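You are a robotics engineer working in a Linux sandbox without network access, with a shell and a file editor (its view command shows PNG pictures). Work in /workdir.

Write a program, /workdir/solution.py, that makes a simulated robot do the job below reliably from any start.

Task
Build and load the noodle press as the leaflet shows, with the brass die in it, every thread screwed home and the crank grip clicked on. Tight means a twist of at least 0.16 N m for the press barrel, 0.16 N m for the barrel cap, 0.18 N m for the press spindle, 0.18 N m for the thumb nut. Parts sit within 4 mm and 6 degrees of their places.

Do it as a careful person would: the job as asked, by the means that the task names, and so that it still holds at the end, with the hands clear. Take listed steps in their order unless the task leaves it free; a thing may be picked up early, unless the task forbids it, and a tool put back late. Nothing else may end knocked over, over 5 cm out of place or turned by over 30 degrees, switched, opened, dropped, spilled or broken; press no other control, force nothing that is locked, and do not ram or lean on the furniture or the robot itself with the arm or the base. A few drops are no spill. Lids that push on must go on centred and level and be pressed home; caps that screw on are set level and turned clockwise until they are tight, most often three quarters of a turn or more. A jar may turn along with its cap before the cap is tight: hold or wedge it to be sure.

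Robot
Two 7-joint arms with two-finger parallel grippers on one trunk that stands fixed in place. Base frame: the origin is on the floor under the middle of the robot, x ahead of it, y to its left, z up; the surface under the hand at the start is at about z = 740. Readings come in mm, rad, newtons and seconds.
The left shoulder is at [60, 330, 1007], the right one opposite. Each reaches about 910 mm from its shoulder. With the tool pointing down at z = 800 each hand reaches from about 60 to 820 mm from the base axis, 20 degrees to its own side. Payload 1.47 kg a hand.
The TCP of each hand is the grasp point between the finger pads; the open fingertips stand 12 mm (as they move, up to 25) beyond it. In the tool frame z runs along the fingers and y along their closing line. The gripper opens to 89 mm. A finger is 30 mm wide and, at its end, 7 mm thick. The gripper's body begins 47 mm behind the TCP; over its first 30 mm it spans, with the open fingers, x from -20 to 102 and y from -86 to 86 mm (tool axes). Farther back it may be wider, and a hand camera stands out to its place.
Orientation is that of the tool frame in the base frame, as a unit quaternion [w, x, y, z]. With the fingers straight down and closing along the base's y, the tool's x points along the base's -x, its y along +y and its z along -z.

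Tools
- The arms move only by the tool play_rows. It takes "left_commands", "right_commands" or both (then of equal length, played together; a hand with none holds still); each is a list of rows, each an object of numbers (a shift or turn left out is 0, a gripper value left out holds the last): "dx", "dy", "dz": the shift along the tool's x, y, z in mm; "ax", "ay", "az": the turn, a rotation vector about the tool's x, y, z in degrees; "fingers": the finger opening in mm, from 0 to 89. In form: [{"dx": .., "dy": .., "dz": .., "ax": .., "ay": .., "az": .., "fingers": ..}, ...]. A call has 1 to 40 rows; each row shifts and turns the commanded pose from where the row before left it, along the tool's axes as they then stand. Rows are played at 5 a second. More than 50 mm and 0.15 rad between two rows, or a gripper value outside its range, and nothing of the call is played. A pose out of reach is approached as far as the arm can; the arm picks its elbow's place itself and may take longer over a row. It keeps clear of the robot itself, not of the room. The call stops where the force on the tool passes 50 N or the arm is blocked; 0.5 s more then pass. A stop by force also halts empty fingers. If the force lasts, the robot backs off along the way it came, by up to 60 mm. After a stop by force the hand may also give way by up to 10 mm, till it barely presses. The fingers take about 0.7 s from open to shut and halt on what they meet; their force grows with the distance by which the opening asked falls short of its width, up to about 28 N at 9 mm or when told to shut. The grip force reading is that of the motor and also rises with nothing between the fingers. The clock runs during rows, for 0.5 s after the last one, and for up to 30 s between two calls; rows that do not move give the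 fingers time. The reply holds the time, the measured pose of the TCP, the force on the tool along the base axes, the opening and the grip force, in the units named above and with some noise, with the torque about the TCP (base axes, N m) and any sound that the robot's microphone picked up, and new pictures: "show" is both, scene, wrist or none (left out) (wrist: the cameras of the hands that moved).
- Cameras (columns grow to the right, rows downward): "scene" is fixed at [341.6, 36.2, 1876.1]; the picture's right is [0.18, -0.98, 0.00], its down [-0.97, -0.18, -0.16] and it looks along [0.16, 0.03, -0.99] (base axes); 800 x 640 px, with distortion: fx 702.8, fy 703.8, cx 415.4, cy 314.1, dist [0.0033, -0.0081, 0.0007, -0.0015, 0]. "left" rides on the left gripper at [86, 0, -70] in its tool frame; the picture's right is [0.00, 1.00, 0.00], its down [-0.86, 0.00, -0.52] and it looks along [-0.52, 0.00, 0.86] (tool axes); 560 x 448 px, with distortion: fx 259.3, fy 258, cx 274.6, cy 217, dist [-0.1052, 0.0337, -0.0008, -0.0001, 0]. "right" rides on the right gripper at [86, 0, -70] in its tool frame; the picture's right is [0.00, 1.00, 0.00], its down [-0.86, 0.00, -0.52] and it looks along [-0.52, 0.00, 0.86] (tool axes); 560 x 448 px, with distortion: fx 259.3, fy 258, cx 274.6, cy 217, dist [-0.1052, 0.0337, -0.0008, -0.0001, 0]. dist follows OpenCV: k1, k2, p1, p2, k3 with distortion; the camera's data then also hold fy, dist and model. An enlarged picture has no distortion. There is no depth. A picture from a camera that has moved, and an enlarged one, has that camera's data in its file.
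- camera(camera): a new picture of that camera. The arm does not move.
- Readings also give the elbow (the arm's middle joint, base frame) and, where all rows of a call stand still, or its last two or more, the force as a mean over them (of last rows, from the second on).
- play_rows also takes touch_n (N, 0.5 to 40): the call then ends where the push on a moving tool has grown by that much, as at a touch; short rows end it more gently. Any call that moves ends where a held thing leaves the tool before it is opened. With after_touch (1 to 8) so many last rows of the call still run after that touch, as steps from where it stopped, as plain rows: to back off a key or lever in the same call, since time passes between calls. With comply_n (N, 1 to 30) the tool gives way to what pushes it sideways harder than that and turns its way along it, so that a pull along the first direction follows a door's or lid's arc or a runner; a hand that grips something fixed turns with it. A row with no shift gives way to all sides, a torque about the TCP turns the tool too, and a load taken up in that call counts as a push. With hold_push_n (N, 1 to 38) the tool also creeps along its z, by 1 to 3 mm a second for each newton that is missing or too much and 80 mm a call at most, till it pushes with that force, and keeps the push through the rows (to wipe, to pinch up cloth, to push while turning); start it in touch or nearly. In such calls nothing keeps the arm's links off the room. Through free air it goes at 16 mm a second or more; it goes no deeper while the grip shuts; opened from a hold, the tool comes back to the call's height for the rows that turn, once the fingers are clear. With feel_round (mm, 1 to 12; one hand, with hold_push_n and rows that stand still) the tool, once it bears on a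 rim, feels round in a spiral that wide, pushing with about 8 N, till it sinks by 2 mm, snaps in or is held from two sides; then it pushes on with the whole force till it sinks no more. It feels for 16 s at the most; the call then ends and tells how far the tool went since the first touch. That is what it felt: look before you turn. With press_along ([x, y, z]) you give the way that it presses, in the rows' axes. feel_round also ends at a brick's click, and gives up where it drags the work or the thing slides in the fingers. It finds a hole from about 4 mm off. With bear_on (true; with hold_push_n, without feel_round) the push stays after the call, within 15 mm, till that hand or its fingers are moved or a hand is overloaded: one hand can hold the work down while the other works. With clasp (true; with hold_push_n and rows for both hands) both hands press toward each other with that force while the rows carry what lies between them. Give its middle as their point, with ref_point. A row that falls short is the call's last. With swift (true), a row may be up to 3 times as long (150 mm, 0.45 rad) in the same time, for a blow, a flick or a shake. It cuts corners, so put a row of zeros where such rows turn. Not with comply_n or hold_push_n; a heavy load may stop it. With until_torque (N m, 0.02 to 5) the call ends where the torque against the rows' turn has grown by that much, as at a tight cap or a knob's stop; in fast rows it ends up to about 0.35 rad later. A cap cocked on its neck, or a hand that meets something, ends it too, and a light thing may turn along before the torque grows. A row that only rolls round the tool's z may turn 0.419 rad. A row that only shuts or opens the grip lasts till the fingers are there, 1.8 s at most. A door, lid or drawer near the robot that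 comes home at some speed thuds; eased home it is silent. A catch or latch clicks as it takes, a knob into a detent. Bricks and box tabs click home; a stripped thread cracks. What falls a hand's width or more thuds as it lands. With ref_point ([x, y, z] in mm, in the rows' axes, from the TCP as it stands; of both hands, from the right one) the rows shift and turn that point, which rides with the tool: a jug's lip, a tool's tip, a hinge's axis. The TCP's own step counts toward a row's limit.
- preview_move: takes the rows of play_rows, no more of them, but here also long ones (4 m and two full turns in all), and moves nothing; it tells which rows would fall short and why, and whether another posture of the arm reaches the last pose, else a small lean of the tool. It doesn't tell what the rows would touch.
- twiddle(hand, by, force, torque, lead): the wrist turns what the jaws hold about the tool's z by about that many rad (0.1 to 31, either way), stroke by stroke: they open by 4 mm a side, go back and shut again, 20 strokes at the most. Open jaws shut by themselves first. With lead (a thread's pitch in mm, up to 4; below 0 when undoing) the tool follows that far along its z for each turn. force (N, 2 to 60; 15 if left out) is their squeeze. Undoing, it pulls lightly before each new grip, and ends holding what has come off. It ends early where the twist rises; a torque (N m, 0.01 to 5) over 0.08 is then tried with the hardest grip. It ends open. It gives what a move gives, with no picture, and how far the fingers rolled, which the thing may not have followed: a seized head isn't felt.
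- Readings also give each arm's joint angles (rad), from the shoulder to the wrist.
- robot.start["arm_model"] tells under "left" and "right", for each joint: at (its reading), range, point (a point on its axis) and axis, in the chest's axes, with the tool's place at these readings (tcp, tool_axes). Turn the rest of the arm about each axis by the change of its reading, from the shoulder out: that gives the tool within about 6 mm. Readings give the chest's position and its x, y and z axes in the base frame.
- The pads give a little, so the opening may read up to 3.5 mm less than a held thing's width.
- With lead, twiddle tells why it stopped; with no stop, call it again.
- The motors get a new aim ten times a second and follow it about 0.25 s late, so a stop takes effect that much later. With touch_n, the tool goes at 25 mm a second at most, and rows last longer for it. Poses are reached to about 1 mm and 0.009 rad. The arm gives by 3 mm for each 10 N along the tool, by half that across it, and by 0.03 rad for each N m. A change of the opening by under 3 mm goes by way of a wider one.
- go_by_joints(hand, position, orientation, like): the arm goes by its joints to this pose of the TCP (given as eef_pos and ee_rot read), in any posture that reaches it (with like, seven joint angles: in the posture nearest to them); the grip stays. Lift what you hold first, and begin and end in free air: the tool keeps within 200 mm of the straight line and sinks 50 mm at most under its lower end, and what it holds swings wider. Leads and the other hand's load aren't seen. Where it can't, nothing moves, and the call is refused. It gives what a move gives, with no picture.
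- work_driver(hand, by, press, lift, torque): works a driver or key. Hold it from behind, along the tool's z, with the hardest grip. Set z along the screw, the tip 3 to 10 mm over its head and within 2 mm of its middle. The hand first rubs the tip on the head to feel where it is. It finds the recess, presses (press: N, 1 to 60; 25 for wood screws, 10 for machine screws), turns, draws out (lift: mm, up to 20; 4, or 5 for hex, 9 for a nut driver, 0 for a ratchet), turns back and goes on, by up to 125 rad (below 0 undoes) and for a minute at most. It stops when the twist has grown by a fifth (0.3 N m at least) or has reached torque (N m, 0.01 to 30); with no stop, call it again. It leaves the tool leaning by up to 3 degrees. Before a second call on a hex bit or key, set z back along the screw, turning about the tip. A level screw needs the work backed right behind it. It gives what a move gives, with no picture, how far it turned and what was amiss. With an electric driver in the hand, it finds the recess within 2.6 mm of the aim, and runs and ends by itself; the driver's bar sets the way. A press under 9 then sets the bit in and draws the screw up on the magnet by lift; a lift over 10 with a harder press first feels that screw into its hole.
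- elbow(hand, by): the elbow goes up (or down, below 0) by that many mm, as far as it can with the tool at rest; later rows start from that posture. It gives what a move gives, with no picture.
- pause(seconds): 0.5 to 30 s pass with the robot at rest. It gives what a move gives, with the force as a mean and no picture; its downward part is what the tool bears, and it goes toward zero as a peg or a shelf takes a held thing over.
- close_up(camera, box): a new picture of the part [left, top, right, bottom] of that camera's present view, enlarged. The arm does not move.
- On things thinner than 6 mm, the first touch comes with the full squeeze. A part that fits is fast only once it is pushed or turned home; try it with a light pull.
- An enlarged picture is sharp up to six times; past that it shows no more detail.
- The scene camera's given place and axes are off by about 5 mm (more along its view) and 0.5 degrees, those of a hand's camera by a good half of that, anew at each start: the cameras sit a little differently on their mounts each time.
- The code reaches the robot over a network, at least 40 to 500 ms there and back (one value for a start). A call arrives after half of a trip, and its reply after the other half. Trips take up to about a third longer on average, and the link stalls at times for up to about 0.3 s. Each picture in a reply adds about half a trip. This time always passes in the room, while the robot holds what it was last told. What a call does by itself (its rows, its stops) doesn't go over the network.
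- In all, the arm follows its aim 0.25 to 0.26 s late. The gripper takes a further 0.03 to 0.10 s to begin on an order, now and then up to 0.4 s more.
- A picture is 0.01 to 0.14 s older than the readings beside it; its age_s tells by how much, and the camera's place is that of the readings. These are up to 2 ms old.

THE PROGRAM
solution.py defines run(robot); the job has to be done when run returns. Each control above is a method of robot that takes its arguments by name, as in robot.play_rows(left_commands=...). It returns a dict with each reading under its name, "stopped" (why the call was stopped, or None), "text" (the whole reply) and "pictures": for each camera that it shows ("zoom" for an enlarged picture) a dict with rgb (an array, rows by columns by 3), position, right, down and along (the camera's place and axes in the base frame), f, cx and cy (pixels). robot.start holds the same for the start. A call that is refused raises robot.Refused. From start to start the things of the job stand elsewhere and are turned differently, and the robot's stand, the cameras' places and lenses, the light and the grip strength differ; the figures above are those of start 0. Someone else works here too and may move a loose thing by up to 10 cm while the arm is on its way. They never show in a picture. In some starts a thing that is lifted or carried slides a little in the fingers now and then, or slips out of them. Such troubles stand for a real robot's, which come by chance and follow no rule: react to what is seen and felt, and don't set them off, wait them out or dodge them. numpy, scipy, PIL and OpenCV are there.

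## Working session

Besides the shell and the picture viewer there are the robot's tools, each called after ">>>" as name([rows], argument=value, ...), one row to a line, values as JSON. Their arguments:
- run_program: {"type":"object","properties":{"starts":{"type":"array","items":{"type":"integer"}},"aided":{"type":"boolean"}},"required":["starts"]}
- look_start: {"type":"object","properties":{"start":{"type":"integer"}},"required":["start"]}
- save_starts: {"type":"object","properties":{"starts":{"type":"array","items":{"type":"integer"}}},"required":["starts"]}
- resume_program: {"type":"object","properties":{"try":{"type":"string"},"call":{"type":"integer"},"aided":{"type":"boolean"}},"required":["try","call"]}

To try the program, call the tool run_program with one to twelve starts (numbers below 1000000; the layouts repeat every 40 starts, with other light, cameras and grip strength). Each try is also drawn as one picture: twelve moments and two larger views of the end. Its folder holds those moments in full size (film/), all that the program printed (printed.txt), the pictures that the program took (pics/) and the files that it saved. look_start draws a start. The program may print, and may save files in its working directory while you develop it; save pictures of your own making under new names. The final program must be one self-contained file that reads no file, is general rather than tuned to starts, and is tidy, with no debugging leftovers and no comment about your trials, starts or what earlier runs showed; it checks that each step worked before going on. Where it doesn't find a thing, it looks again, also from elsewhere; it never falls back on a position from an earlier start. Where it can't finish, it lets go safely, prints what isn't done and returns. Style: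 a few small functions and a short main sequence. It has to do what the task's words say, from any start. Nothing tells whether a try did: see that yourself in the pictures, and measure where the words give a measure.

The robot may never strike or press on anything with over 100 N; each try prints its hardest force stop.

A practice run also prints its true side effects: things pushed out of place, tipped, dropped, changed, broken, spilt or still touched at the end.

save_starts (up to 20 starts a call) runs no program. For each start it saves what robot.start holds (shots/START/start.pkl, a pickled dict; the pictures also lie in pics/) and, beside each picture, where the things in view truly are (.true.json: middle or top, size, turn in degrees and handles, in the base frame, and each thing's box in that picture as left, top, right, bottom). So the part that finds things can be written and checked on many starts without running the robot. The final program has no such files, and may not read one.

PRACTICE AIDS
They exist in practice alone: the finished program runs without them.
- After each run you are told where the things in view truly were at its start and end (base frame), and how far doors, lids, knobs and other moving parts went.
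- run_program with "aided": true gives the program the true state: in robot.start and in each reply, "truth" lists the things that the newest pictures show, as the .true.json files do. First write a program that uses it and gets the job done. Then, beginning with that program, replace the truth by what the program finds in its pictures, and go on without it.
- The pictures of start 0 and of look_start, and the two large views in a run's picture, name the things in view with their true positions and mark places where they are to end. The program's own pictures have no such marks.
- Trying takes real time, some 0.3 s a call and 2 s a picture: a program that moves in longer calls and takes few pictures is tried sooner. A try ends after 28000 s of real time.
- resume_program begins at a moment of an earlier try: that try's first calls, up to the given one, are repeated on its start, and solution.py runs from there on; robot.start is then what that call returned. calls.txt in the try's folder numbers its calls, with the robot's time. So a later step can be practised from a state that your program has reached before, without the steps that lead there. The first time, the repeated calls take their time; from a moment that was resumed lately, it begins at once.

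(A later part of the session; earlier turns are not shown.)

```bash
cd /workdir; cat src/a_head.py src/b_shapes.py src/c_vision.py
```

```text
"""Builds and loads the noodle press. Lengths are in mm, angles in degrees, forces in N."""
import copy
import functools
import heapq
import itertools
import re
from dataclasses import dataclass

import cv2
import numpy as np
from scipy.ndimage import gaussian_filter1d, map_coordinates, zoom
from scipy.optimize import least_squares
from scipy.spatial.transform import Rotation

TABLE, BOARD = 740.0, 760.0
UP = np.array([0.0, 0.0, 1.0])
NOTHING = np.empty((0, 3))


class Trouble(Exception):
    """A step did not work as it should."""


# ---------------------------------------------------------------- geometry

def frame(place=(0, 0, 0), yaw=0.0, pitch=0.0, roll=0.0):
    """The 4 x 4 pose with this place and these turns about z, y and x."""
    pose = np.eye(4)
    pose[:3, :3] = Rotation.from_euler("ZYX", [yaw, pitch, roll], degrees=True).as_matrix()
    pose[:3, 3] = place
    return pose


def twist(motion):
    """The pose for a small motion: three shifts, then a rotation vector."""
    pose = frame(motion[:3])
    pose[:3, :3] = Rotation.from_rotvec(motion[3:], degrees=True).as_matrix()
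    return pose


def turned(pose, point, **angles):
    """The pose turned about the base's axes through a point of its own."""
    place = apply(pose, point)
    return frame(place, **angles) @ frame(-place) @ pose


def apply(pose, points):
    return np.asarray(points, float) @ pose[:3, :3].T + pose[:3, 3]


def heading(vector):
    return np.degrees(np.arctan2(vector[1], vector[0]))


def slant(pose):
    """By how much a pose is tipped from upright."""
    return np.degrees(np.arccos(np.clip(pose[2, 2], -1, 1)))


def wrap(angle):
    return (angle + 180) % 360 - 180


def length(vectors):
    return np.linalg.norm(vectors, axis=-1)


# A shape is a list of convex pieces, each a colour and its corner points.

def ring(radius, z, x=0.0, y=0.0):
    turn = np.linspace(0, 2 * np.pi, 48, endpoint=False)
    return np.c_[x + radius * np.cos(turn), y + radius * np.sin(turn), np.full(48, z)]


def disc(colour, radius, z, x=0.0, y=0.0):
    return [(colour, ring(radius, z, x, y))]


def drum(colour, radius, low, high, top=None, bevel=0.0, x=0.0):
    side = np.vstack([ring(radius - bevel, low, x), ring(radius, low + bevel, x),
                      ring(radius, high - bevel, x), ring(radius - bevel, high, x)])
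    return (disc(colour, radius - bevel, low, x) + [(colour, side)]
            + disc(top or colour, radius - bevel, high, x))


def block(colour, xs, ys, zs):
    return [(colour, np.array(list(itertools.product(xs, ys, zs)), float))]


def moved(shape, pose):
    return [(colour, apply(pose, points)) for colour, points in shape]


def points_of(shape):
    return np.vstack([points for _, points in shape])


def middle(shape):
    points = points_of(shape)
    return (points.min(0) + points.max(0)) / 2


def resting(shape, pose, spot):
    """The pose shifted so that the shape has its middle over a spot and its lowest point at the spot's height."""
    lowest = apply(pose, points_of(shape))[:, 2].min()
    return frame(np.subtract(spot, (*apply(pose, middle(shape))[:2], lowest))) @ pose


# ---------------------------------------------------------------- the things

SHAPES = {
    "slotted die": drum("grey", 26, 0, 14, "slotted", 0.5),
    "coarse die": drum("black", 26, 0, 14, bevel=0.5),
    "fine die": drum("brass", 26, 0, 14, bevel=0.5),
    "catch bowl": [("blue", np.vstack([ring(32, 0), ring(47, 20), ring(52.5, 46)]))]
                  + disc("grey", 50.5, 46),
    "press barrel": drum("mirror", 34.5, 0, 17, "steel") + drum("mirror", 26.7, 17, 105, "steel")[1:]
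                    + disc("steel", 24.5, 105.1),
    "rice dough": drum("grey", 22.5, 0, 58, "plain", 3),
    "press piston": drum("red", 23.5, 0, 11, bevel=0.5) + drum("red", 8, 11, 31, bevel=0.5)[1:],
    "barrel cap": drum("mirror", 30.5, 0, 16.3, "grey", 0.5) + drum("grey", 12, 16.3, 28)[1:]
                  + disc("hole", 6.35, 28.1) + disc("mirror", 27, -0.1),
    "press spindle": drum("brass", 12.6, 61.5, 79.5) + drum("steel", 6, 0, 61.5)
                     + drum("steel", 5.2, 79.5, 88.5)[1:] + drum("steel", 3.9, 88.5, 106.5, bevel=0.7)[1:],
    "press crank": block("red", (10, 63), (-7, 7), (2, 10)) + drum("red", 11, 0, 12)
                   + disc("hole", 5.5, 12.1) + drum("red", 9, 0, 12, x=70)
                   + drum("steel", 4, 12, 39, bevel=1.2, x=70)[1:],
    "thumb nut": drum("brass", 15, 0, 15, bevel=0.5) + disc("hole", 4.2, 15.1),
    "crank grip": [("beech", np.vstack([ring(8.8, 0), ring(11.4, 14), ring(11.4, 30), ring(8, 42)]))]
                  + disc("beech", 8, 42) + disc("beech", 8.8, 0) + disc("hole", 4.5, -0.1),
    "saucer": drum("green", 46, 0, 14),
    "rack": block("wood", (-70, 70), (-25, 25), (0, 30)),
    "stand": block("wood", (-68, 68), (-148, 148), (-20, 0))
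             + [("grey", np.vstack([ring(36, 85), ring(12, 85, y=69), ring(12, 85, y=-69)]))]
             + disc("mirror", 30, 92) + disc("mirror", 7, 95, y=69) + disc("mirror", 7, 95, y=-69)
             + disc("mirror", 4, 45, 45, 36) + disc("mirror", 4, 45, 45, -36),
}
SCREWS = [disc("grey", 4.65, 1.4, x, y) for x in (-56, 56) for y in (-136, 136)]
IN_RACK = {"press spindle": frame((44.6, 0, 6)), "crank grip": frame((-40.5, 0, 30))}
BOWL, BARREL, DOUGH, PISTON = "catch bowl", "press barrel", "rice dough", "press piston"
CAP, SPINDLE, CRANK, NUT, GRIP = "barrel cap", "press spindle", "press crank", "thumb nut", "crank grip"
REVERSIBLE = ("slotted die", "coarse die", "fine die", DOUGH, NUT)      # alike at both ends
WALLS = block("wall", (-700, 700), (740, 1100), (0, 900))       # beside the table, in the stand's frame
PIN = frame((70, 0, 12))        # the grip's place on the crank
# Where a part that lies on its side is held: the width there and the place, if that isn't its middle.
WAISTS = {PISTON: (47, (0, 0, 5.5)), CAP: (61.5, (0, 0, 8)), SPINDLE: (26, (0, 0, 70)), CRANK: (8, (70, 0, 30))}


def waist(name):
    return np.array(WAISTS[name][1], float) if name in WAISTS else middle(SHAPES[name])


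def flipped(name, pose):
    """The pose with the part turned end over end about its waist."""
    return pose @ frame(2 * waist(name)[2] * UP, roll=180)


@dataclass(frozen=True)
class Step:
    """How a part goes in. `rim`, `rest` and `seat` are heights of its foot over the stand's board."""
    width: float                # between the fingers
    bite: float                 # the fingertips' height over its foot
    rim: float                  # where it reaches the mouth of its place
    rest: float                 # where it is let go
    seat: float                 # where it is home
    aside: float = 0.0          # its place along the board
    lead: float = 0.0           # its thread's pitch
    torque: float = 0.0


STEPS = {
    "slotted die": Step(52, 4.5, 0, -4.5, -5, aside=115),
    "coarse die": Step(52, 4.5, 0, -4.5, -5, aside=-115),
    "catch bowl": Step(7, 22, 5, 0, 0),
    "fine die": Step(52, 4.5, 92, 87, 85),
    "press barrel": Step(53.5, 75, 99, 90, 85, lead=3, torque=0.35),
    "rice dough": Step(44.5, 42, 190, 152, 99),
    "press piston": Step(16, 19, 190, 174, 157),
    "barrel cap": Step(61.5, 4, 190, 183, 178, lead=3, torque=0.35),
    "press spindle": Step(26, 63, 206, 200, 188, lead=4, torque=0.32),
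    "press crank": Step(22, 2.5, 295, 268, 268),
    "thumb nut": Step(29, 3.5, 295, 288, 280, lead=1.25, torque=0.3),
    "crank grip": Step(22.5, 20, 307, 280, 280),
}


# ---------------------------------------------------------------- seeing

def first(items):
    return items[0]


def best_of(matches, count):
    return sorted(matches, key=first, reverse=True)[:count]


def round_brush(radius):
    return cv2.getStructuringElement(cv2.MORPH_ELLIPSE, (2 * radius + 1,) * 2)


def table_colour(picture):
    rgb = picture["rgb"][::3, ::3].reshape(-1, 3) + 4.0
    return np.median(rgb[(rgb[:, 1] > np.maximum(rgb[:, 0], 40)) & (rgb[:, 1] > 1.1 * rgb[:, 2])], 0)


def sort_colours(rgb, table):
    """Masks by colour name, and the brightness; both are judged against the table's colour."""
    red, light, blue = np.moveaxis(np.log((np.maximum(rgb, 0) + 4) / table), -1, 0)
    red, blue = red - light, blue - light
    black = (light < -1.05) & (red < 0.4)
    grey = (red > -0.03) & (red < 0.28) & (red + blue > 0.12) & ~black
    brass = (blue < -0.5) & (red > 0.1) & (red < 0.3 - 0.12 * blue) & ~black
    scarlet = red > 0.7 - 0.15 * blue
    masks = dict(
        table=(abs(red) < 0.08) & (blue > -0.6) & (blue < 0.12) & ~grey & ~black,
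        wood=(red > 0.35) & (blue < -0.2) & ~brass & ~scarlet,
        beech=(red > 0.25) & (red < 0.58) & (blue < -0.15) & (light > -0.45) & ~brass,
        blue=(blue > 0.2) & (red < 0.05), green=(red < -0.25) & (blue < 0),
        grey=grey, black=black | grey & (light < -0.62), steel=grey | black, brass=brass, red=scarlet)
    return masks, np.float32(np.nan_to_num(light))


def grain(image):
    """At each edge of an image, a unit vector with twice the edge's angle; elsewhere about zero."""
    across, down = (cv2.Sobel(np.float32(image), -1, *order, scale=1 / 8) for order in ((1, 0), (0, 1)))
    slope = np.nan_to_num(np.atleast_3d(across + 1j * down))
    vector = (slope ** 2).sum(-1) / ((abs(slope) ** 2).sum(-1) + 0.04 ** 2)
    return np.dstack([vector.real, vector.imag])


class View:
    """A picture with its camera's pose, which `mount` corrects; the shape `screen` hides a part of it."""

    def __init__(self, picture, mount=np.eye(4), screen=(), table=None):
        self.picture, self.screen = picture, screen
        self.table = table_colour(picture) if table is None else table
        self.given = frame(picture["position"])
        self.given[:3, :3] = np.transpose([picture[k] for k in ("right", "down", "along")])
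        self.pose = self.given @ mount

    def pixels(self, points):
        lens = self.picture
        local = apply(np.linalg.inv(self.pose), points)
        depth = np.maximum(local[..., 2], 0.5 * length(local[..., :2]) + 1e-6)
        x, y = local[..., 0] / depth, local[..., 1] / depth
        k1, k2, p1, p2, k3 = lens.get("dist", np.zeros(5))
        r2 = x * x + y * y
        scale = 1 + r2 * (k1 + r2 * (k2 + r2 * k3))
        u = x * scale + 2 * p1 * x * y + p2 * (r2 + 2 * x * x)
        v = y * scale + 2 * p2 * x * y + p1 * (r2 + 2 * y * y)
        return np.stack([lens["f"] * u + lens["cx"], lens.get("fy", lens["f"]) * v + lens["cy"]], -1)

    def colour_at(self, points):
        return np.median(cv2.remap(self.picture["rgb"], np.float32(self.pixels(points))[None], None, 0)[0], 0)

    def paint(self, shape, project=None, size=None):
        """A picture of the shape's piece numbers; -1 is the background."""
        canvas = np.full(size or self.picture["rgb"].shape[:2], -1, np.int16)
        distance = [length(points.mean(0) - self.pose[:3, 3]) for _, points in shape]
        for i in np.argsort(distance)[::-1]:
            corners = np.clip((project or self.pixels)(shape[i][1]), -3000, 3000)
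            cv2.fillConvexPoly(canvas, cv2.convexHull(np.int32(corners * 16)), int(i), shift=4)
        return canvas

    def cover(self, shape):
        return cv2.dilate(np.uint8(self.paint(shape) >= 0), round_brush(int(self.picture["f"] / 100))) > 0

    def covered(self):
        return self.cover(self.screen)

    def edges(self, shape):
        """Points on the pieces' visible outlines, their normals, and the colours inside and outside."""
        pieces, found = self.paint(shape), []
        for i, (_, corners) in enumerate(shape):
            hull = cv2.convexHull(np.float32(self.pixels(corners)), returnPoints=False)[:, 0]
            loop = corners[np.append(hull, hull[0])]
            run = np.append(0, np.cumsum(length(np.diff(self.pixels(loop), axis=0))))
            steps = np.linspace(0, run[-1], max(12, int(run[-1] / 4)), endpoint=False)
            points = np.transpose([np.interp(steps, run, axis) for axis in loop.T])
            spots = self.pixels(points)
            normals = (np.roll(spots, -1, 0) - np.roll(spots, 1, 0))[:, ::-1] * (1, -1)
            normals /= length(normals)[:, None] + 1e-9
            inside, outside = (map_coordinates(pieces, (spots + by * normals).T[::-1], order=0, cval=-1)
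                               for by in (-1.5, 2.5))
            shown = (inside == i) & ~map_coordinates(self.covered, spots.T[::-1], order=0)
            found.append([values[shown] for values in (points, normals, inside, outside)])
        points, normals, inside, outside = map(np.concatenate, zip(*found))
        names = np.array([colour for colour, _ in shape] + [""])
        return points, normals, names[inside], names[outside]

    def evidence(self, points, normals, inside, outside, offsets):
        """How clear an edge of the right colours lies at these offsets in pixels along each normal."""
        where = np.float32(self.pixels(points)[:, None] + offsets[:, None] * normals[:, None])
        smooth = cv2.GaussianBlur(np.float32(self.picture["rgb"]), (0, 0), 0.7)
        lines = cv2.remap(smooth, where, None, cv2.INTER_CUBIC, borderMode=cv2.BORDER_REPLICATE)
        slope = length(gaussian_filter1d(lines, 1.5, axis=1, order=1))
        peaks = (slope > np.roll(slope, 1, 1)) & (slope >= np.roll(slope, -1, 1))
        peaks = peaks * slope ** 2 / (slope ** 2 + 2.0 ** 2)
        for colour, mask in sort_colours(lines, self.table)[0].items():
            inner, outer = (inside == colour)[:, None], (outside == colour)[:, None]
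            agrees = (np.roll(mask, 5, 1) == inner) & (np.roll(mask, -5, 1) == outer)
            peaks = np.where((inner | outer) & ~agrees, 0.4 * peaks, peaks)
        return peaks


def refine(views, shape, pose, spans, pivot=None):
    """Fits the shape's outlines to the edges in the views: (share of them found, pose).

    `spans` tells how far it may shift along and turn about the axes of the frame `pivot`."""
    pivot = frame(pose[:3, 3]) if pivot is None else pivot
    free = np.diag(np.array(spans, float))[np.flatnonzero(spans)]
    count = min(41, int(5000 ** (1 / len(free))) | 1)
    trials = np.array(list(itertools.product(np.linspace(-1, 1, count), repeat=len(free))))
    scale = np.mean([view.picture["f"] / length(apply(pose, middle(shape)) - view.pose[:3, 3]) for view in views])

    def motion(amounts):
        return pivot @ twist(amounts @ free) @ np.linalg.inv(pivot)

    def slopes_in(view, points, normals, *_):
        shifts = [view.pixels(apply(motion(0.1 * unit), points)) - view.pixels(points) for unit in np.eye(len(free))]
        return 10 * (shifts * normals).sum(-1).T

    for coarse in (True, True, False):
        outlines = [(view, view.edges(moved(shape, pose))) for view in views]
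        outlines = [(view, outline) for view, outline in outlines if len(outline[0]) >= 10]
        if not outlines:
            return 0.0, pose
        slopes = np.vstack([slopes_in(view, *outline) for view, outline in outlines])
        reach = int(abs(slopes).sum(1).max() + scale + 5)
        offsets = np.arange(-2 * reach, 2 * reach + 1) / 2
        edges = np.vstack([view.evidence(*outline, offsets) for view, outline in outlines])
        amounts = np.zeros(len(free))
        if coarse:
            blurred = gaussian_filter1d(edges, max(2, 0.8 * scale, 2 * abs(slopes).max() / count), axis=1)
            cells = np.int32(2 * (trials @ slopes.T + reach) + 0.5)
            amounts = trials[blurred[np.arange(len(slopes)), cells].sum(1).argmax()]
        for width in np.maximum(0.8, scale * np.repeat([0.6, 0.4], 5)):
            pull = edges * np.exp(-0.5 * ((offsets - (slopes @ amounts)[:, None]) / width) ** 2)
            weights, aims = pull.max(1), pull @ offsets / (pull.sum(1) + 1e-9)
            stiffness = (slopes.T * weights) @ slopes + 10 * width ** 2 * np.eye(len(free))
            amounts = np.linalg.solve(stiffness, (slopes.T * weights) @ aims)
        pose = motion(amounts) @ pose
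    return weights.mean(), pose


class Plan:
    """A view, less what `hidden` covers, redrawn as a map of the plane at a level and sorted into colours."""
    AREA, CELL = np.array([[180, -690], [1080, 690]]), 1.5

    def __init__(self, view, hidden=(), level=TABLE):
        self.view, self.level = view, level
        cells = np.meshgrid(*[np.arange(*span, self.CELL) for span in self.AREA.T])
        where = np.float32(view.pixels(np.dstack([*cells, np.full_like(cells[0], level)])))
        rgb = np.where(view.cover([*view.screen, *hidden])[..., None], np.nan, np.float32(view.picture["rgb"]))
        rgb = cv2.remap(rgb, where, None, cv2.INTER_LINEAR, borderValue=(np.nan,) * 3)
        masks, light = sort_colours(rgb, view.table)
        layers = {name: np.uint8(mask) for name, mask in masks.items()}
        small, white = round_brush(2), masks["grey"] & (light > 0)
        inside = cv2.erode(cv2.morphologyEx(layers["grey"], cv2.MORPH_CLOSE, small), small)
        marked = cv2.dilate((cv2.morphologyEx(light, cv2.MORPH_BLACKHAT, small) > 0.16) & inside, round_brush(6))
        self.layers = layers | dict(
            slotted=marked & (white | inside), plain=white & (1 - marked), grain=grain(np.log(rgb + 25)),
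            mirror=np.float32(0.6 * masks["table"] + masks["steel"]),
            ground=np.uint8(masks["table"] | masks["wood"] & ~masks["beech"] | masks["green"]),
            hole=np.uint8(light < cv2.GaussianBlur(light, (0, 0), 6) - 0.15))

    def cells(self, points):
        """Where these points appear in the map."""
        eye = self.view.pose[:3, 3]
        rays = points - eye
        places = eye[:2] + rays[..., :2] * (eye[2] - self.level) / np.maximum(-rays[..., 2:], 20)
        return (places - self.AREA[0]) / self.CELL

    def scores(self, shape, margin):
        """How well the shape's colours and outlines match, up to 1, at each shift by up to `margin` cells."""
        outline = self.cells(points_of(shape))
        low = outline.min(0).astype(int) - 6
        size = outline.max(0).astype(int) + 7 - low
        if size.max() > 400:
            return np.zeros((2 * margin + 1,) * 2)
        pieces = self.view.paint(shape, lambda points: self.cells(points) - low, tuple(size[::-1]))
        body = np.uint8(pieces >= 0)
        border = cv2.dilate(body, round_brush(5)) - cv2.dilate(body, round_brush(1))
        masks = {}
        for i in np.unique(pieces)[1:]:
            masks[shape[i][0]] = masks.get(shape[i][0], False) | (pieces == i)

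        def share(layer, mask):
            window = cv2.warpAffine(self.layers[layer], np.c_[np.eye(2), margin - low], tuple(size + 2 * margin))
            return cv2.matchTemplate(window, mask.astype(window.dtype), cv2.TM_CCORR) / float((mask ** 2).sum())

        colours = np.average([share(*pair) for pair in masks.items()], 0, [mask.sum() ** 0.5 for mask in masks.values()])
        colours *= 0.3 + 0.7 * share("table" if "wood" in masks else "ground", border)
        return np.sqrt(np.maximum(colours, 0) * np.maximum(share("grain", grain(pieces)), 0))

    def slide(self, shape, pose, reach):
        """Slides the shape by up to `reach` to where it matches best: (score, pose)."""
        eye = self.view.pose[2, 3]
        gain = (eye - self.level) / max(eye - apply(pose, middle(shape))[2], 20) / self.CELL
        margin = int(reach * gain)
        _, best, _, cell = cv2.minMaxLoc(self.scores(moved(shape, pose), margin))
        return best, frame((*(np.array(cell) - margin) / gain, 0)) @ pose

    def search(self, shape, rests, tile=90):
        """The best matches of a shape on the table; `rests` are its possible poses at x = y = 0."""
        window, centre = (int(1.5 * tile / self.CELL),) * 2, middle(shape)
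        main = next(colour for colour, _ in shape if colour != "mirror")
        likely = np.minimum(cv2.blur(np.float32(self.layers[main]), window) / 0.006,
                            cv2.blur(np.float32(self.layers["ground"]), window) / 0.25)
        found = []
        for spot in itertools.product(*[np.arange(low + tile / 2, high, tile) for low, high in self.AREA.T]):
            poses = [frame((*spot, 0)) @ rest for rest in rests]
            if map_coordinates(likely, self.cells(apply(poses[0], centre))[::-1, None], order=0)[0] > 1:
                found += best_of([self.slide(shape, pose, 0.6 * tile) for pose in poses], 1)
        for turn in (8, 3) if len(rests) > 1 else (0,):
            found = [max((self.slide(shape, turned(pose, centre, yaw=by), 12) for by in {-turn, 0, turn}), key=first)
                     for _, pose in best_of(found, 8)]
        return found

    def blocked(self, known):
        """The cells where something large, other than the known shape, hides the table."""
        table = self.layers["table"] | (self.view.paint(known, self.cells, self.layers["table"].shape) >= 0)
        other = 1 - cv2.morphologyEx(table, cv2.MORPH_OPEN, round_brush(6))
        large = cv2.morphologyEx(other, cv2.MORPH_OPEN, np.ones((53, 53), np.uint8))
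        for _ in range(30):
            large = cv2.dilate(large, None) & other
        return large


def triangulate(plans, shape, pose, reach):
    """Shifts the shape by up to `reach` each way to where it matches all plans best: (score, pose)."""
    shifts = reach * np.mgrid[-1:1:21j, -1:1:21j, -1:1:21j].reshape(3, -1).T
    place, total = apply(pose, middle(shape)), 0
    for plan in plans:
        moves = plan.cells(place + shifts) - plan.cells(place)
        margin = int(abs(moves).max()) + 1
        total += map_coordinates(plan.scores(moved(shape, pose), margin), (moves + margin).T[::-1], order=1)
    return total.max() / len(plans), frame(shifts[total.argmax()]) @ pose


def locate(views, name, starts):
    """Finds a part's place and attitude in views from several sides, from rough poses: (quality, pose)."""
    shape, centre = SHAPES[name], middle(SHAPES[name])
    plans = [Plan(view, level=apply(starts[0], centre)[2]) for view in views]
    found = [triangulate(plans, shape, pose, 30) for pose in starts]
    for step, count in ((20, 5), (20, 5), (10, 4), (10, 4), (5, 3), (5, 3)):
        turns = [{}] + [{axis: by} for axis in ("yaw", "pitch", "roll") for by in (-step, step)]
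        found = [max((triangulate(plans, shape, turned(pose, centre, **turn), 10) for turn in turns), key=first)
                 for _, pose in best_of(found, count)]
    found += [triangulate(plans, shape, flipped(name, pose), 3) for _, pose in best_of(found, 2)]
    fits = [(0.0, 0.0, starts[0])]
    for score, pose in found:
        quality, pose = refine(views, shape, pose, (2, 2, 2, 4, 4, 4), frame(apply(pose, centre)))
        outline = sum(len(view.edges(moved(shape, pose))[0]) for view in views)
        if apply(pose, points_of(shape))[:, 2].min() > TABLE - 5:
            fits.append((score * quality * outline, np.sqrt(score * quality), pose))
    return max(fits, key=first)[1:]
```

```bash
cd /workdir; cat src/d_arm.py src/e_plan.py
```

```text
# ---------------------------------------------------------------- the arms
# A stance is the vector (x, y, z, yaw, tilt, lean) of a tool. With all angles 0 its fingers point
# down and its camera lies toward +x; tilt turns it about the closing line and lifts the camera.

def tools(stances):
    """The tool poses of one or many stances."""
    flat = np.reshape(stances, (-1, 6))
    poses = np.tile(np.eye(4), (len(flat), 1, 1))
    poses[:, :3, :3] = Rotation.from_euler("ZYX", flat[:, 3:] * (1, -1, 1) + (0, 0, 180), degrees=True).as_matrix()
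    poses[:, :3, 3] = flat[:, :3]
    return poses.reshape(*np.shape(stances)[:-1], 4, 4)


def stance_of(tool):
    yaw, pitch, roll = Rotation.from_matrix(tool[:3, :3]).as_euler("ZYX", degrees=True)
    return np.append(tool[:3, 3], (yaw, -pitch, wrap(roll - 180)))


def holding(point, place, angles):
    """The stance with these angles that brings a point of the tool to a place."""
    return np.append(place - apply(tools((0, 0, 0, *angles)), point), angles)


def raised(stance, height):
    return stance + (0, 0, height, 0, 0, 0)


def between(start, goal, step, turn=7.0):
    """Evenly spaced stances from just after `start` up to `goal`."""
    way = goal - start
    count = int(max(length(way[:3]) / step, length(way[3:]) / turn)) + 1
    return np.linspace(start, goal, count + 1)[1:]


def row(start, goal, share=1.0):
    """The row that leads from one tool pose to another, or that share of it."""
    step = np.linalg.inv(start) @ goal
    amounts = np.append(step[:3, 3], Rotation.from_matrix(step[:3, :3]).as_rotvec(degrees=True))
    return dict(zip(("dx", "dy", "dz", "ax", "ay", "az"), (share * amounts).tolist()))


def fingertip(opening):
    """How far the fingertips stand beyond the TCP."""
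    return np.sqrt(55 ** 2 - (opening / 2 - 9) ** 2) - 29.7


def hand_shape(opening):
    """Blocks that enclose the hand, in the tool's frame."""
    tip, inner = fingertip(opening), opening / 2
    shape = (block("hand", (-29, 29), (-54, 54), (-44, -75)) + block("hand", (-40, 40), (-54, 54), (-75, -150))
             + block("hand", (-64, -35), (-22, 22), (-77, -125)) + block("hand", (40, 114), (-22, 22), (-64, -140))
             + block("hand", (-48, 48), (-48, 48), (-150, -290)))
    for side in (-1, 1):
        shape += block("hand", (-15, 15), (side * inner, side * (inner + 7)), (tip, tip - 14))
        shape += block("hand", (-15, 15), (side * inner, side * (inner + 13)), (tip - 14, tip - 40))
        links = [(inner, tip - 40), (0, -50), (inner + 16, tip - 38), (min(inner + 60, 95), tip - 78)]
        shape += [("hand", np.array([(x, side * y, z) for x in (-18, 18) for y, z in links]))]
    return shape


@functools.cache
def hand_points(opening):
    """Points that cover the hand's surface."""
    found = []
    for _, corners in hand_shape(opening):
        box = corners.reshape(2, 2, 2, 3)
        counts = [int(length(np.diff(box, axis=i)).max() / gap) + 2 for i, gap in enumerate((11, 11, 22))]
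        grid = zoom(box, (*np.divide(counts, 2), 1), order=1)
        skin = np.ones(counts, bool)
        skin[1:-1, 1:-1, 1:-1] = False
        found.append(grid[skin])
    return np.vstack(found)


class Arm:
    def __init__(self, robot, side):
        start = robot.start
        self.robot, self.side, self.sign = robot, side, 1 if side == "left" else -1
        self.shoulder = np.add(start["chest position"], start["arm_model"][side]["point"][0])
        self.parking = np.array([180, 470 * self.sign, 1150, 120 * self.sign, 0, 0], float)
        self.mount = np.eye(4)      # the correction of its camera's pose
        self.stand = None           # the stand's pose as this arm measures it
        self.load = None            # its hold on a part
        self.note(start, anew=True)
        self.whole = View(start["pictures"][side])
        self.camera = np.linalg.inv(self.tool) @ self.whole.given

    def note(self, reply, anew=False):
        """Takes in the readings; `anew` if the commanded pose has become the measured one."""
        self.opening, self.elbow = reply[self.side + "_opening"], reply[self.side + "_elbow"]
        self.joints, self.squeeze = np.degrees(reply[self.side + "_joint angles"]), reply[self.side + "_grasp_force"]
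        self.tool = frame(reply[self.side + "_eef_pos"])
        self.tool[:3, :3] = Rotation.from_quat(np.roll(reply[self.side + "_ee_rot"], -1)).as_matrix()
        if anew:
            self.stance = stance_of(self.tool)
            wrist = self.bearing(self.stance) + self.sign * self.joints[6]
            self.stance[3] = wrist + wrap(self.stance[3] - wrist)

    def bearing(self, places):
        return heading((places[..., :3] - self.shoulder).T)

    def unwound(self, stance):
        """The same stance with its yaw in the wrist's range."""
        bearing = self.bearing(stance)
        return np.array([*stance[:3], bearing + wrap(stance[3] - bearing), *stance[4:]])

    def wrists(self, stances):
        """The two centres of the wrist: on the tool's axis, and at the end of the forearm."""
        poses = tools(stances)
        along = poses[:, :3, 2]
        outer = poses[:, :3, 3] - 247 * along
        across = np.cross(along, np.cross(outer - self.shoulder, along))
        return outer, outer - 76 * across / length(across)[:, None]

    def strain(self, stances):
        """How near these stances come to the arm's limits; over 1 is out of reach."""
        poses, (outer, inner) = tools(stances), self.wrists(stances)
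        span = length(inner - self.shoulder)
        roll = np.arccos(np.clip(((outer - inner) * poses[:, :3, 0]).sum(1) / 76, -1, 1))
        wound = np.maximum(np.degrees(roll), abs(stances[:, 3] - self.bearing(stances)))
        column = np.maximum(stances[:, :3] - self.shoulder, (-np.inf, -np.inf, 0))
        bend = length(np.cross(outer - self.shoulder, poses[:, :3, 2])) / length(outer - self.shoulder)
        return max(span.max() / 641, 230 / span.min(), 210 / length(column).min(), wound.max() / 150, 0.45 / bend.min())

    def body(self, stances, opening, load=NOTHING):
        """Points on the hand, its load and the forearm's underside, at all these stances."""
        poses = tools(stances)
        hand = np.vstack([hand_points(round(opening)), load]) @ poses[:, :3, :3].mT + poses[:, None, :3, 3]
        outer, inner = self.wrists(stances)
        span = length(inner - self.shoulder)[:, None]
        ahead = (inner - self.shoulder) / span
        aside = np.cross(UP, ahead) / length(ahead[:, :2])[:, None]
        foot = (span ** 2 + 297 ** 2 - 351 ** 2) / (2 * span)
        elbow = self.shoulder + foot * ahead + np.sqrt(np.maximum(297 ** 2 - foot ** 2, 0)) * np.cross(ahead, aside)
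        spine = np.vstack([np.linspace(elbow, inner, 16), np.linspace(inner, outer, 4)]) - 60 * UP
        forearm = spine + np.linspace(-80, 80, 9)[:, None, None, None] * aside
        return np.vstack([hand.reshape(-1, 3), forearm.reshape(-1, 3)])

    def play(self, rows, **options):
        """Plays rows; tells whether a touch that was asked for ended them."""
        reply = self.robot.play_rows(**{self.side + "_commands": rows}, **options)
        self.note(reply)
        why = "out of reach" if "out of reach" in reply["text"] else reply["stopped"]
        if why or "hold_push_n" in options:
            self.note(self.robot.play_rows(**{self.side + "_commands": [{}]}), anew=True)
        if self.load and self.opening < self.load.width - 5:
            hold, self.load = self.load, None
            for _ in range(3):      # the robot halts the next calls too, until the fingers are open
                self.note(self.robot.play_rows(**{self.side + "_commands": [{"fingers": hold.width + 5}]}), anew=True)
            raise Trouble(f"the {hold.name} slipped out of the fingers")
        if why and (not options or "reach" in why or "left the tool" in why):
            raise Trouble(f"the {self.side} arm was stopped: {why}")
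        return bool(why)

    def move(self, *goals, step=40.0, **options):
        """Goes through the stances in straight legs; tells whether a touch ended it."""
        path = [self.stance]
        for goal in goals:
            path += [*between(path[-1], goal, step), goal]
        poses = tools(np.array(path))
        rows = [row(a, b) for a, b in zip(poses, poses[1:])]
        for start in range(0, len(rows), 40):
            if self.play(rows[start:start + 40], **options):
                return True
        self.stance = path[-1]
        return False

    def is_parked(self):
        return length(self.stance - self.parking) < 10

    def unfold(self, bearing):
        """Takes up the posture, elbow up, from which the arm reaches out toward a bearing."""
        tool = tools((*apply(frame(self.shoulder, bearing), (240, 0, 143)), bearing, 0, 0))
        turn = np.roll(Rotation.from_matrix(tool[:3, :3]).as_quat(), 1)
        posture = [float(-self.sign * np.radians(bearing)), -0.7, 0, 2.1, 0, 1.6, 0]
        self.note(self.robot.go_by_joints(hand=self.side, position=tool[:3, 3].tolist(), orientation=turn.tolist(),
                                          like=posture), anew=True)

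    def lift_elbow(self):
        """Brings the elbow back up if it has swivelled aside, which in time would wind the arm up."""
        if abs(self.joints[2]) > 26 and abs(self.joints[1]) > 14:
            self.note(self.robot.elbow(hand=self.side, by=150))

    def rise(self, height):
        """Goes straight up to a height, as far as the arm reaches."""
        way = between(self.stance, raised(self.stance, max(height - self.stance[2], 0)), 20)
        self.move([self.stance, *(stance for stance in way if self.strain(stance[None]) < 1)][-1], step=15)

    def settle(self, goal, point=(0, 0, 0), tolerance=0.4, step=10.0):
        """Goes to a stance nearby and corrects until this point of the tool is in its place."""
        self.move(goal, step=step)
        for _ in range(6):
            miss = apply(tools(goal), point) - apply(self.tool, point)
            if length(miss * (1, 1, 0.5)) < tolerance:
                break
            self.play([row(self.tool, tools(goal), 0.7), {}])

    def fingers(self, opening):
        self.play([{"fingers": float(min(opening, 89))}])

    def view(self, around=None, screen=()):
        """A new picture of the hand's camera: whole, or enlarged about some points."""
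        if around is None:
            picture = self.robot.camera(camera=self.side)["pictures"][self.side]
        else:
            self.whole.pose = self.tool @ self.camera @ self.mount
            spots, limit = self.whole.pixels(around), np.array(self.whole.picture["rgb"].shape[1::-1])
            size = limit * np.clip((np.ptp(spots, axis=0) / limit).max() + 0.1, 0.2, 1)
            corner = np.clip((spots.min(0) + spots.max(0) - size) / 2, 0, limit - size)
            box = [int(value) for value in (*corner, *(corner + size))]
            picture = self.robot.close_up(camera=self.side, box=box)["pictures"]["zoom"]
        shape = hand_shape(self.opening)
        return View(picture, self.mount, [*moved(shape[:1] + shape[5:], self.tool), *screen], self.whole.table)

    def shape(self):
        """Pieces that enclose the whole arm."""
        joints = [self.shoulder, self.elbow, apply(self.tool, (0, 0, -250))]
        rings = [ring(90, z, x, y) for x, y, z in joints]
        return moved(hand_shape(self.opening), self.tool) + [("arm", np.vstack(rings[i:i + 2])) for i in (0, 1)]


# ---------------------------------------------------------------- finding room

TRAVEL_GAP = 16                 # the room kept on the way
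GAPS = (12, 8, 5, 2)            # the room that is tried for beside the hand at work
SLACK = 12                      # by how much the fingers are opened wider than a part


class Relief:
    """A height map of a shape and of `walls`, which are heights in the cells of a Plan."""
    CORNER, SIZE, CELL = np.array([0, -900]), (900, 620), 2.0

    def __init__(self, shape, walls, target=()):
        onto = np.c_[np.eye(2) * Plan.CELL, Plan.AREA[0] - self.CORNER] / self.CELL
        heights = np.maximum(self.drawn(shape), cv2.warpAffine(walls, onto, self.SIZE[::-1], flags=cv2.INTER_NEAREST))
        own = cv2.erode(self.drawn(target), None)
        self.maps = {gap: np.maximum(cv2.dilate(heights, round_brush(round(gap / self.CELL))), own) for gap in GAPS}
        brush = round_brush(round(TRAVEL_GAP / self.CELL))
        self.maps[TRAVEL_GAP] = cv2.dilate(heights, brush) + TRAVEL_GAP

    @classmethod
    def drawn(cls, shape):
        heights = np.full(cls.SIZE, TABLE, np.float32)
        for _, points in sorted(shape, key=lambda piece: piece[1][:, 2].max()):
            hull = cv2.convexHull(np.int32(np.round((points[:, :2] - cls.CORNER) / cls.CELL)))
            cv2.fillConvexPoly(heights, hull, float(points[:, 2].max()))
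        return heights

    @classmethod
    def read(cls, heights, points):
        columns, rows = np.int32((points[:, :2] - cls.CORNER) / cls.CELL + 0.5).T
        return heights[np.clip(rows, 0, cls.SIZE[0] - 1), np.clip(columns, 0, cls.SIZE[1] - 1)]

    def clear(self, points, gap=TRAVEL_GAP):
        return bool((points[:, 2] > self.read(self.maps[gap], points)).all())


@dataclass
class Approach:
    """A stance at work, the stance above it from which the arm may travel, and how poor they are."""
    cost: float
    arm: Arm
    stance: np.ndarray
    hover: np.ndarray


def cost(option):
    return option.cost


def approach(arm, relief, stance, openings, least, load=NOTHING):
    """Rates going straight down to a stance, from at least `least` above it; None if it can't be done."""
    stance = arm.unwound(stance)
    if abs(stance[4]) > 66 or abs(stance[5]) > 35 or arm.strain(np.array([stance, raised(stance, least)])) > 1:
        return None
    if not relief.clear(arm.body(stance[None], min(openings)), GAPS[-1]):
        return None
    hovers = (raised(stance, least + extra) for extra in (0, 20, 40, 70, 100, 140, 190))
    hover = next((h for h in hovers if relief.clear(arm.body(h[None], max(openings), load))), None)
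    if hover is None or arm.strain(hover[None]) > 1:
        return None
    points = arm.body(between(hover, stance, 25), max(openings))
    gap = next((gap for gap in GAPS if relief.clear(points, gap)), None)
    if gap is None:
        return None
    return Approach(60 / gap + 0.4 * abs(stance[4]) + 1.5 * abs(stance[5]) + 0.03 * (hover[2] - stance[2])
                    + 0.03 * abs(stance[3] - arm.bearing(stance)) + 40 * max(0, arm.strain(hover[None]) - 0.9),
                    arm, stance, hover)


def route(arm, relief, goal, opening, load=NOTHING, start=None):
    """The shortest chain of straight legs to the goal that is free and in reach; None if there is none."""
    start = arm.stance if start is None else start
    stops = [start, goal]
    for end, height, inward in itertools.product((start, goal), (0, 50, 120, 200, 300), (0, 0.25)):
        stop = raised(end, height)
        stop[:2] += inward * (arm.shoulder[:2] - end[:2])
        stops.append(stop)
    for bearing, distance, z in itertools.product((-40, -10, 25), (380, 500), (950, 1120)):
        place = apply(frame(arm.shoulder, bearing * arm.sign), (distance, 0, 0))
        stops.append(np.array([*place[:2], z, *(start[3:] + goal[3:]) / 2]))

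    def effort(a, b):
        return max(length((stops[a] - stops[b])[:3]), 4 * length((stops[a] - stops[b])[3:])) + 60 * (a != b)

    def free(a, b):
        way = between(stops[a], stops[b], 22)
        if a == 0 and not length((stops[b] - start)[[0, 1, 3, 4, 5]]):
            way = way[-1:]      # straight up is always a way out
        return arm.strain(way) <= max(1, arm.strain(start[None])) and all(
            relief.clear(arm.body(part, opening, load)) for part in np.array_split(way, len(way) // 8 + 1))

    queue, reached = [(0.0, 0.0, [0])], set()
    while queue:
        _, spent, path = heapq.heappop(queue)
        if path[-1] in reached or len(path) > 1 and not free(*path[-2:]):
            continue
        if path[-1] == 1:
            return [stops[i] for i in path[1:]]
        reached.add(path[-1])
        for i in set(range(len(stops))) - reached:
            total = spent + effort(path[-1], i)
            heapq.heappush(queue, (total + effort(i, 1), total, path + [i]))
    return None
```

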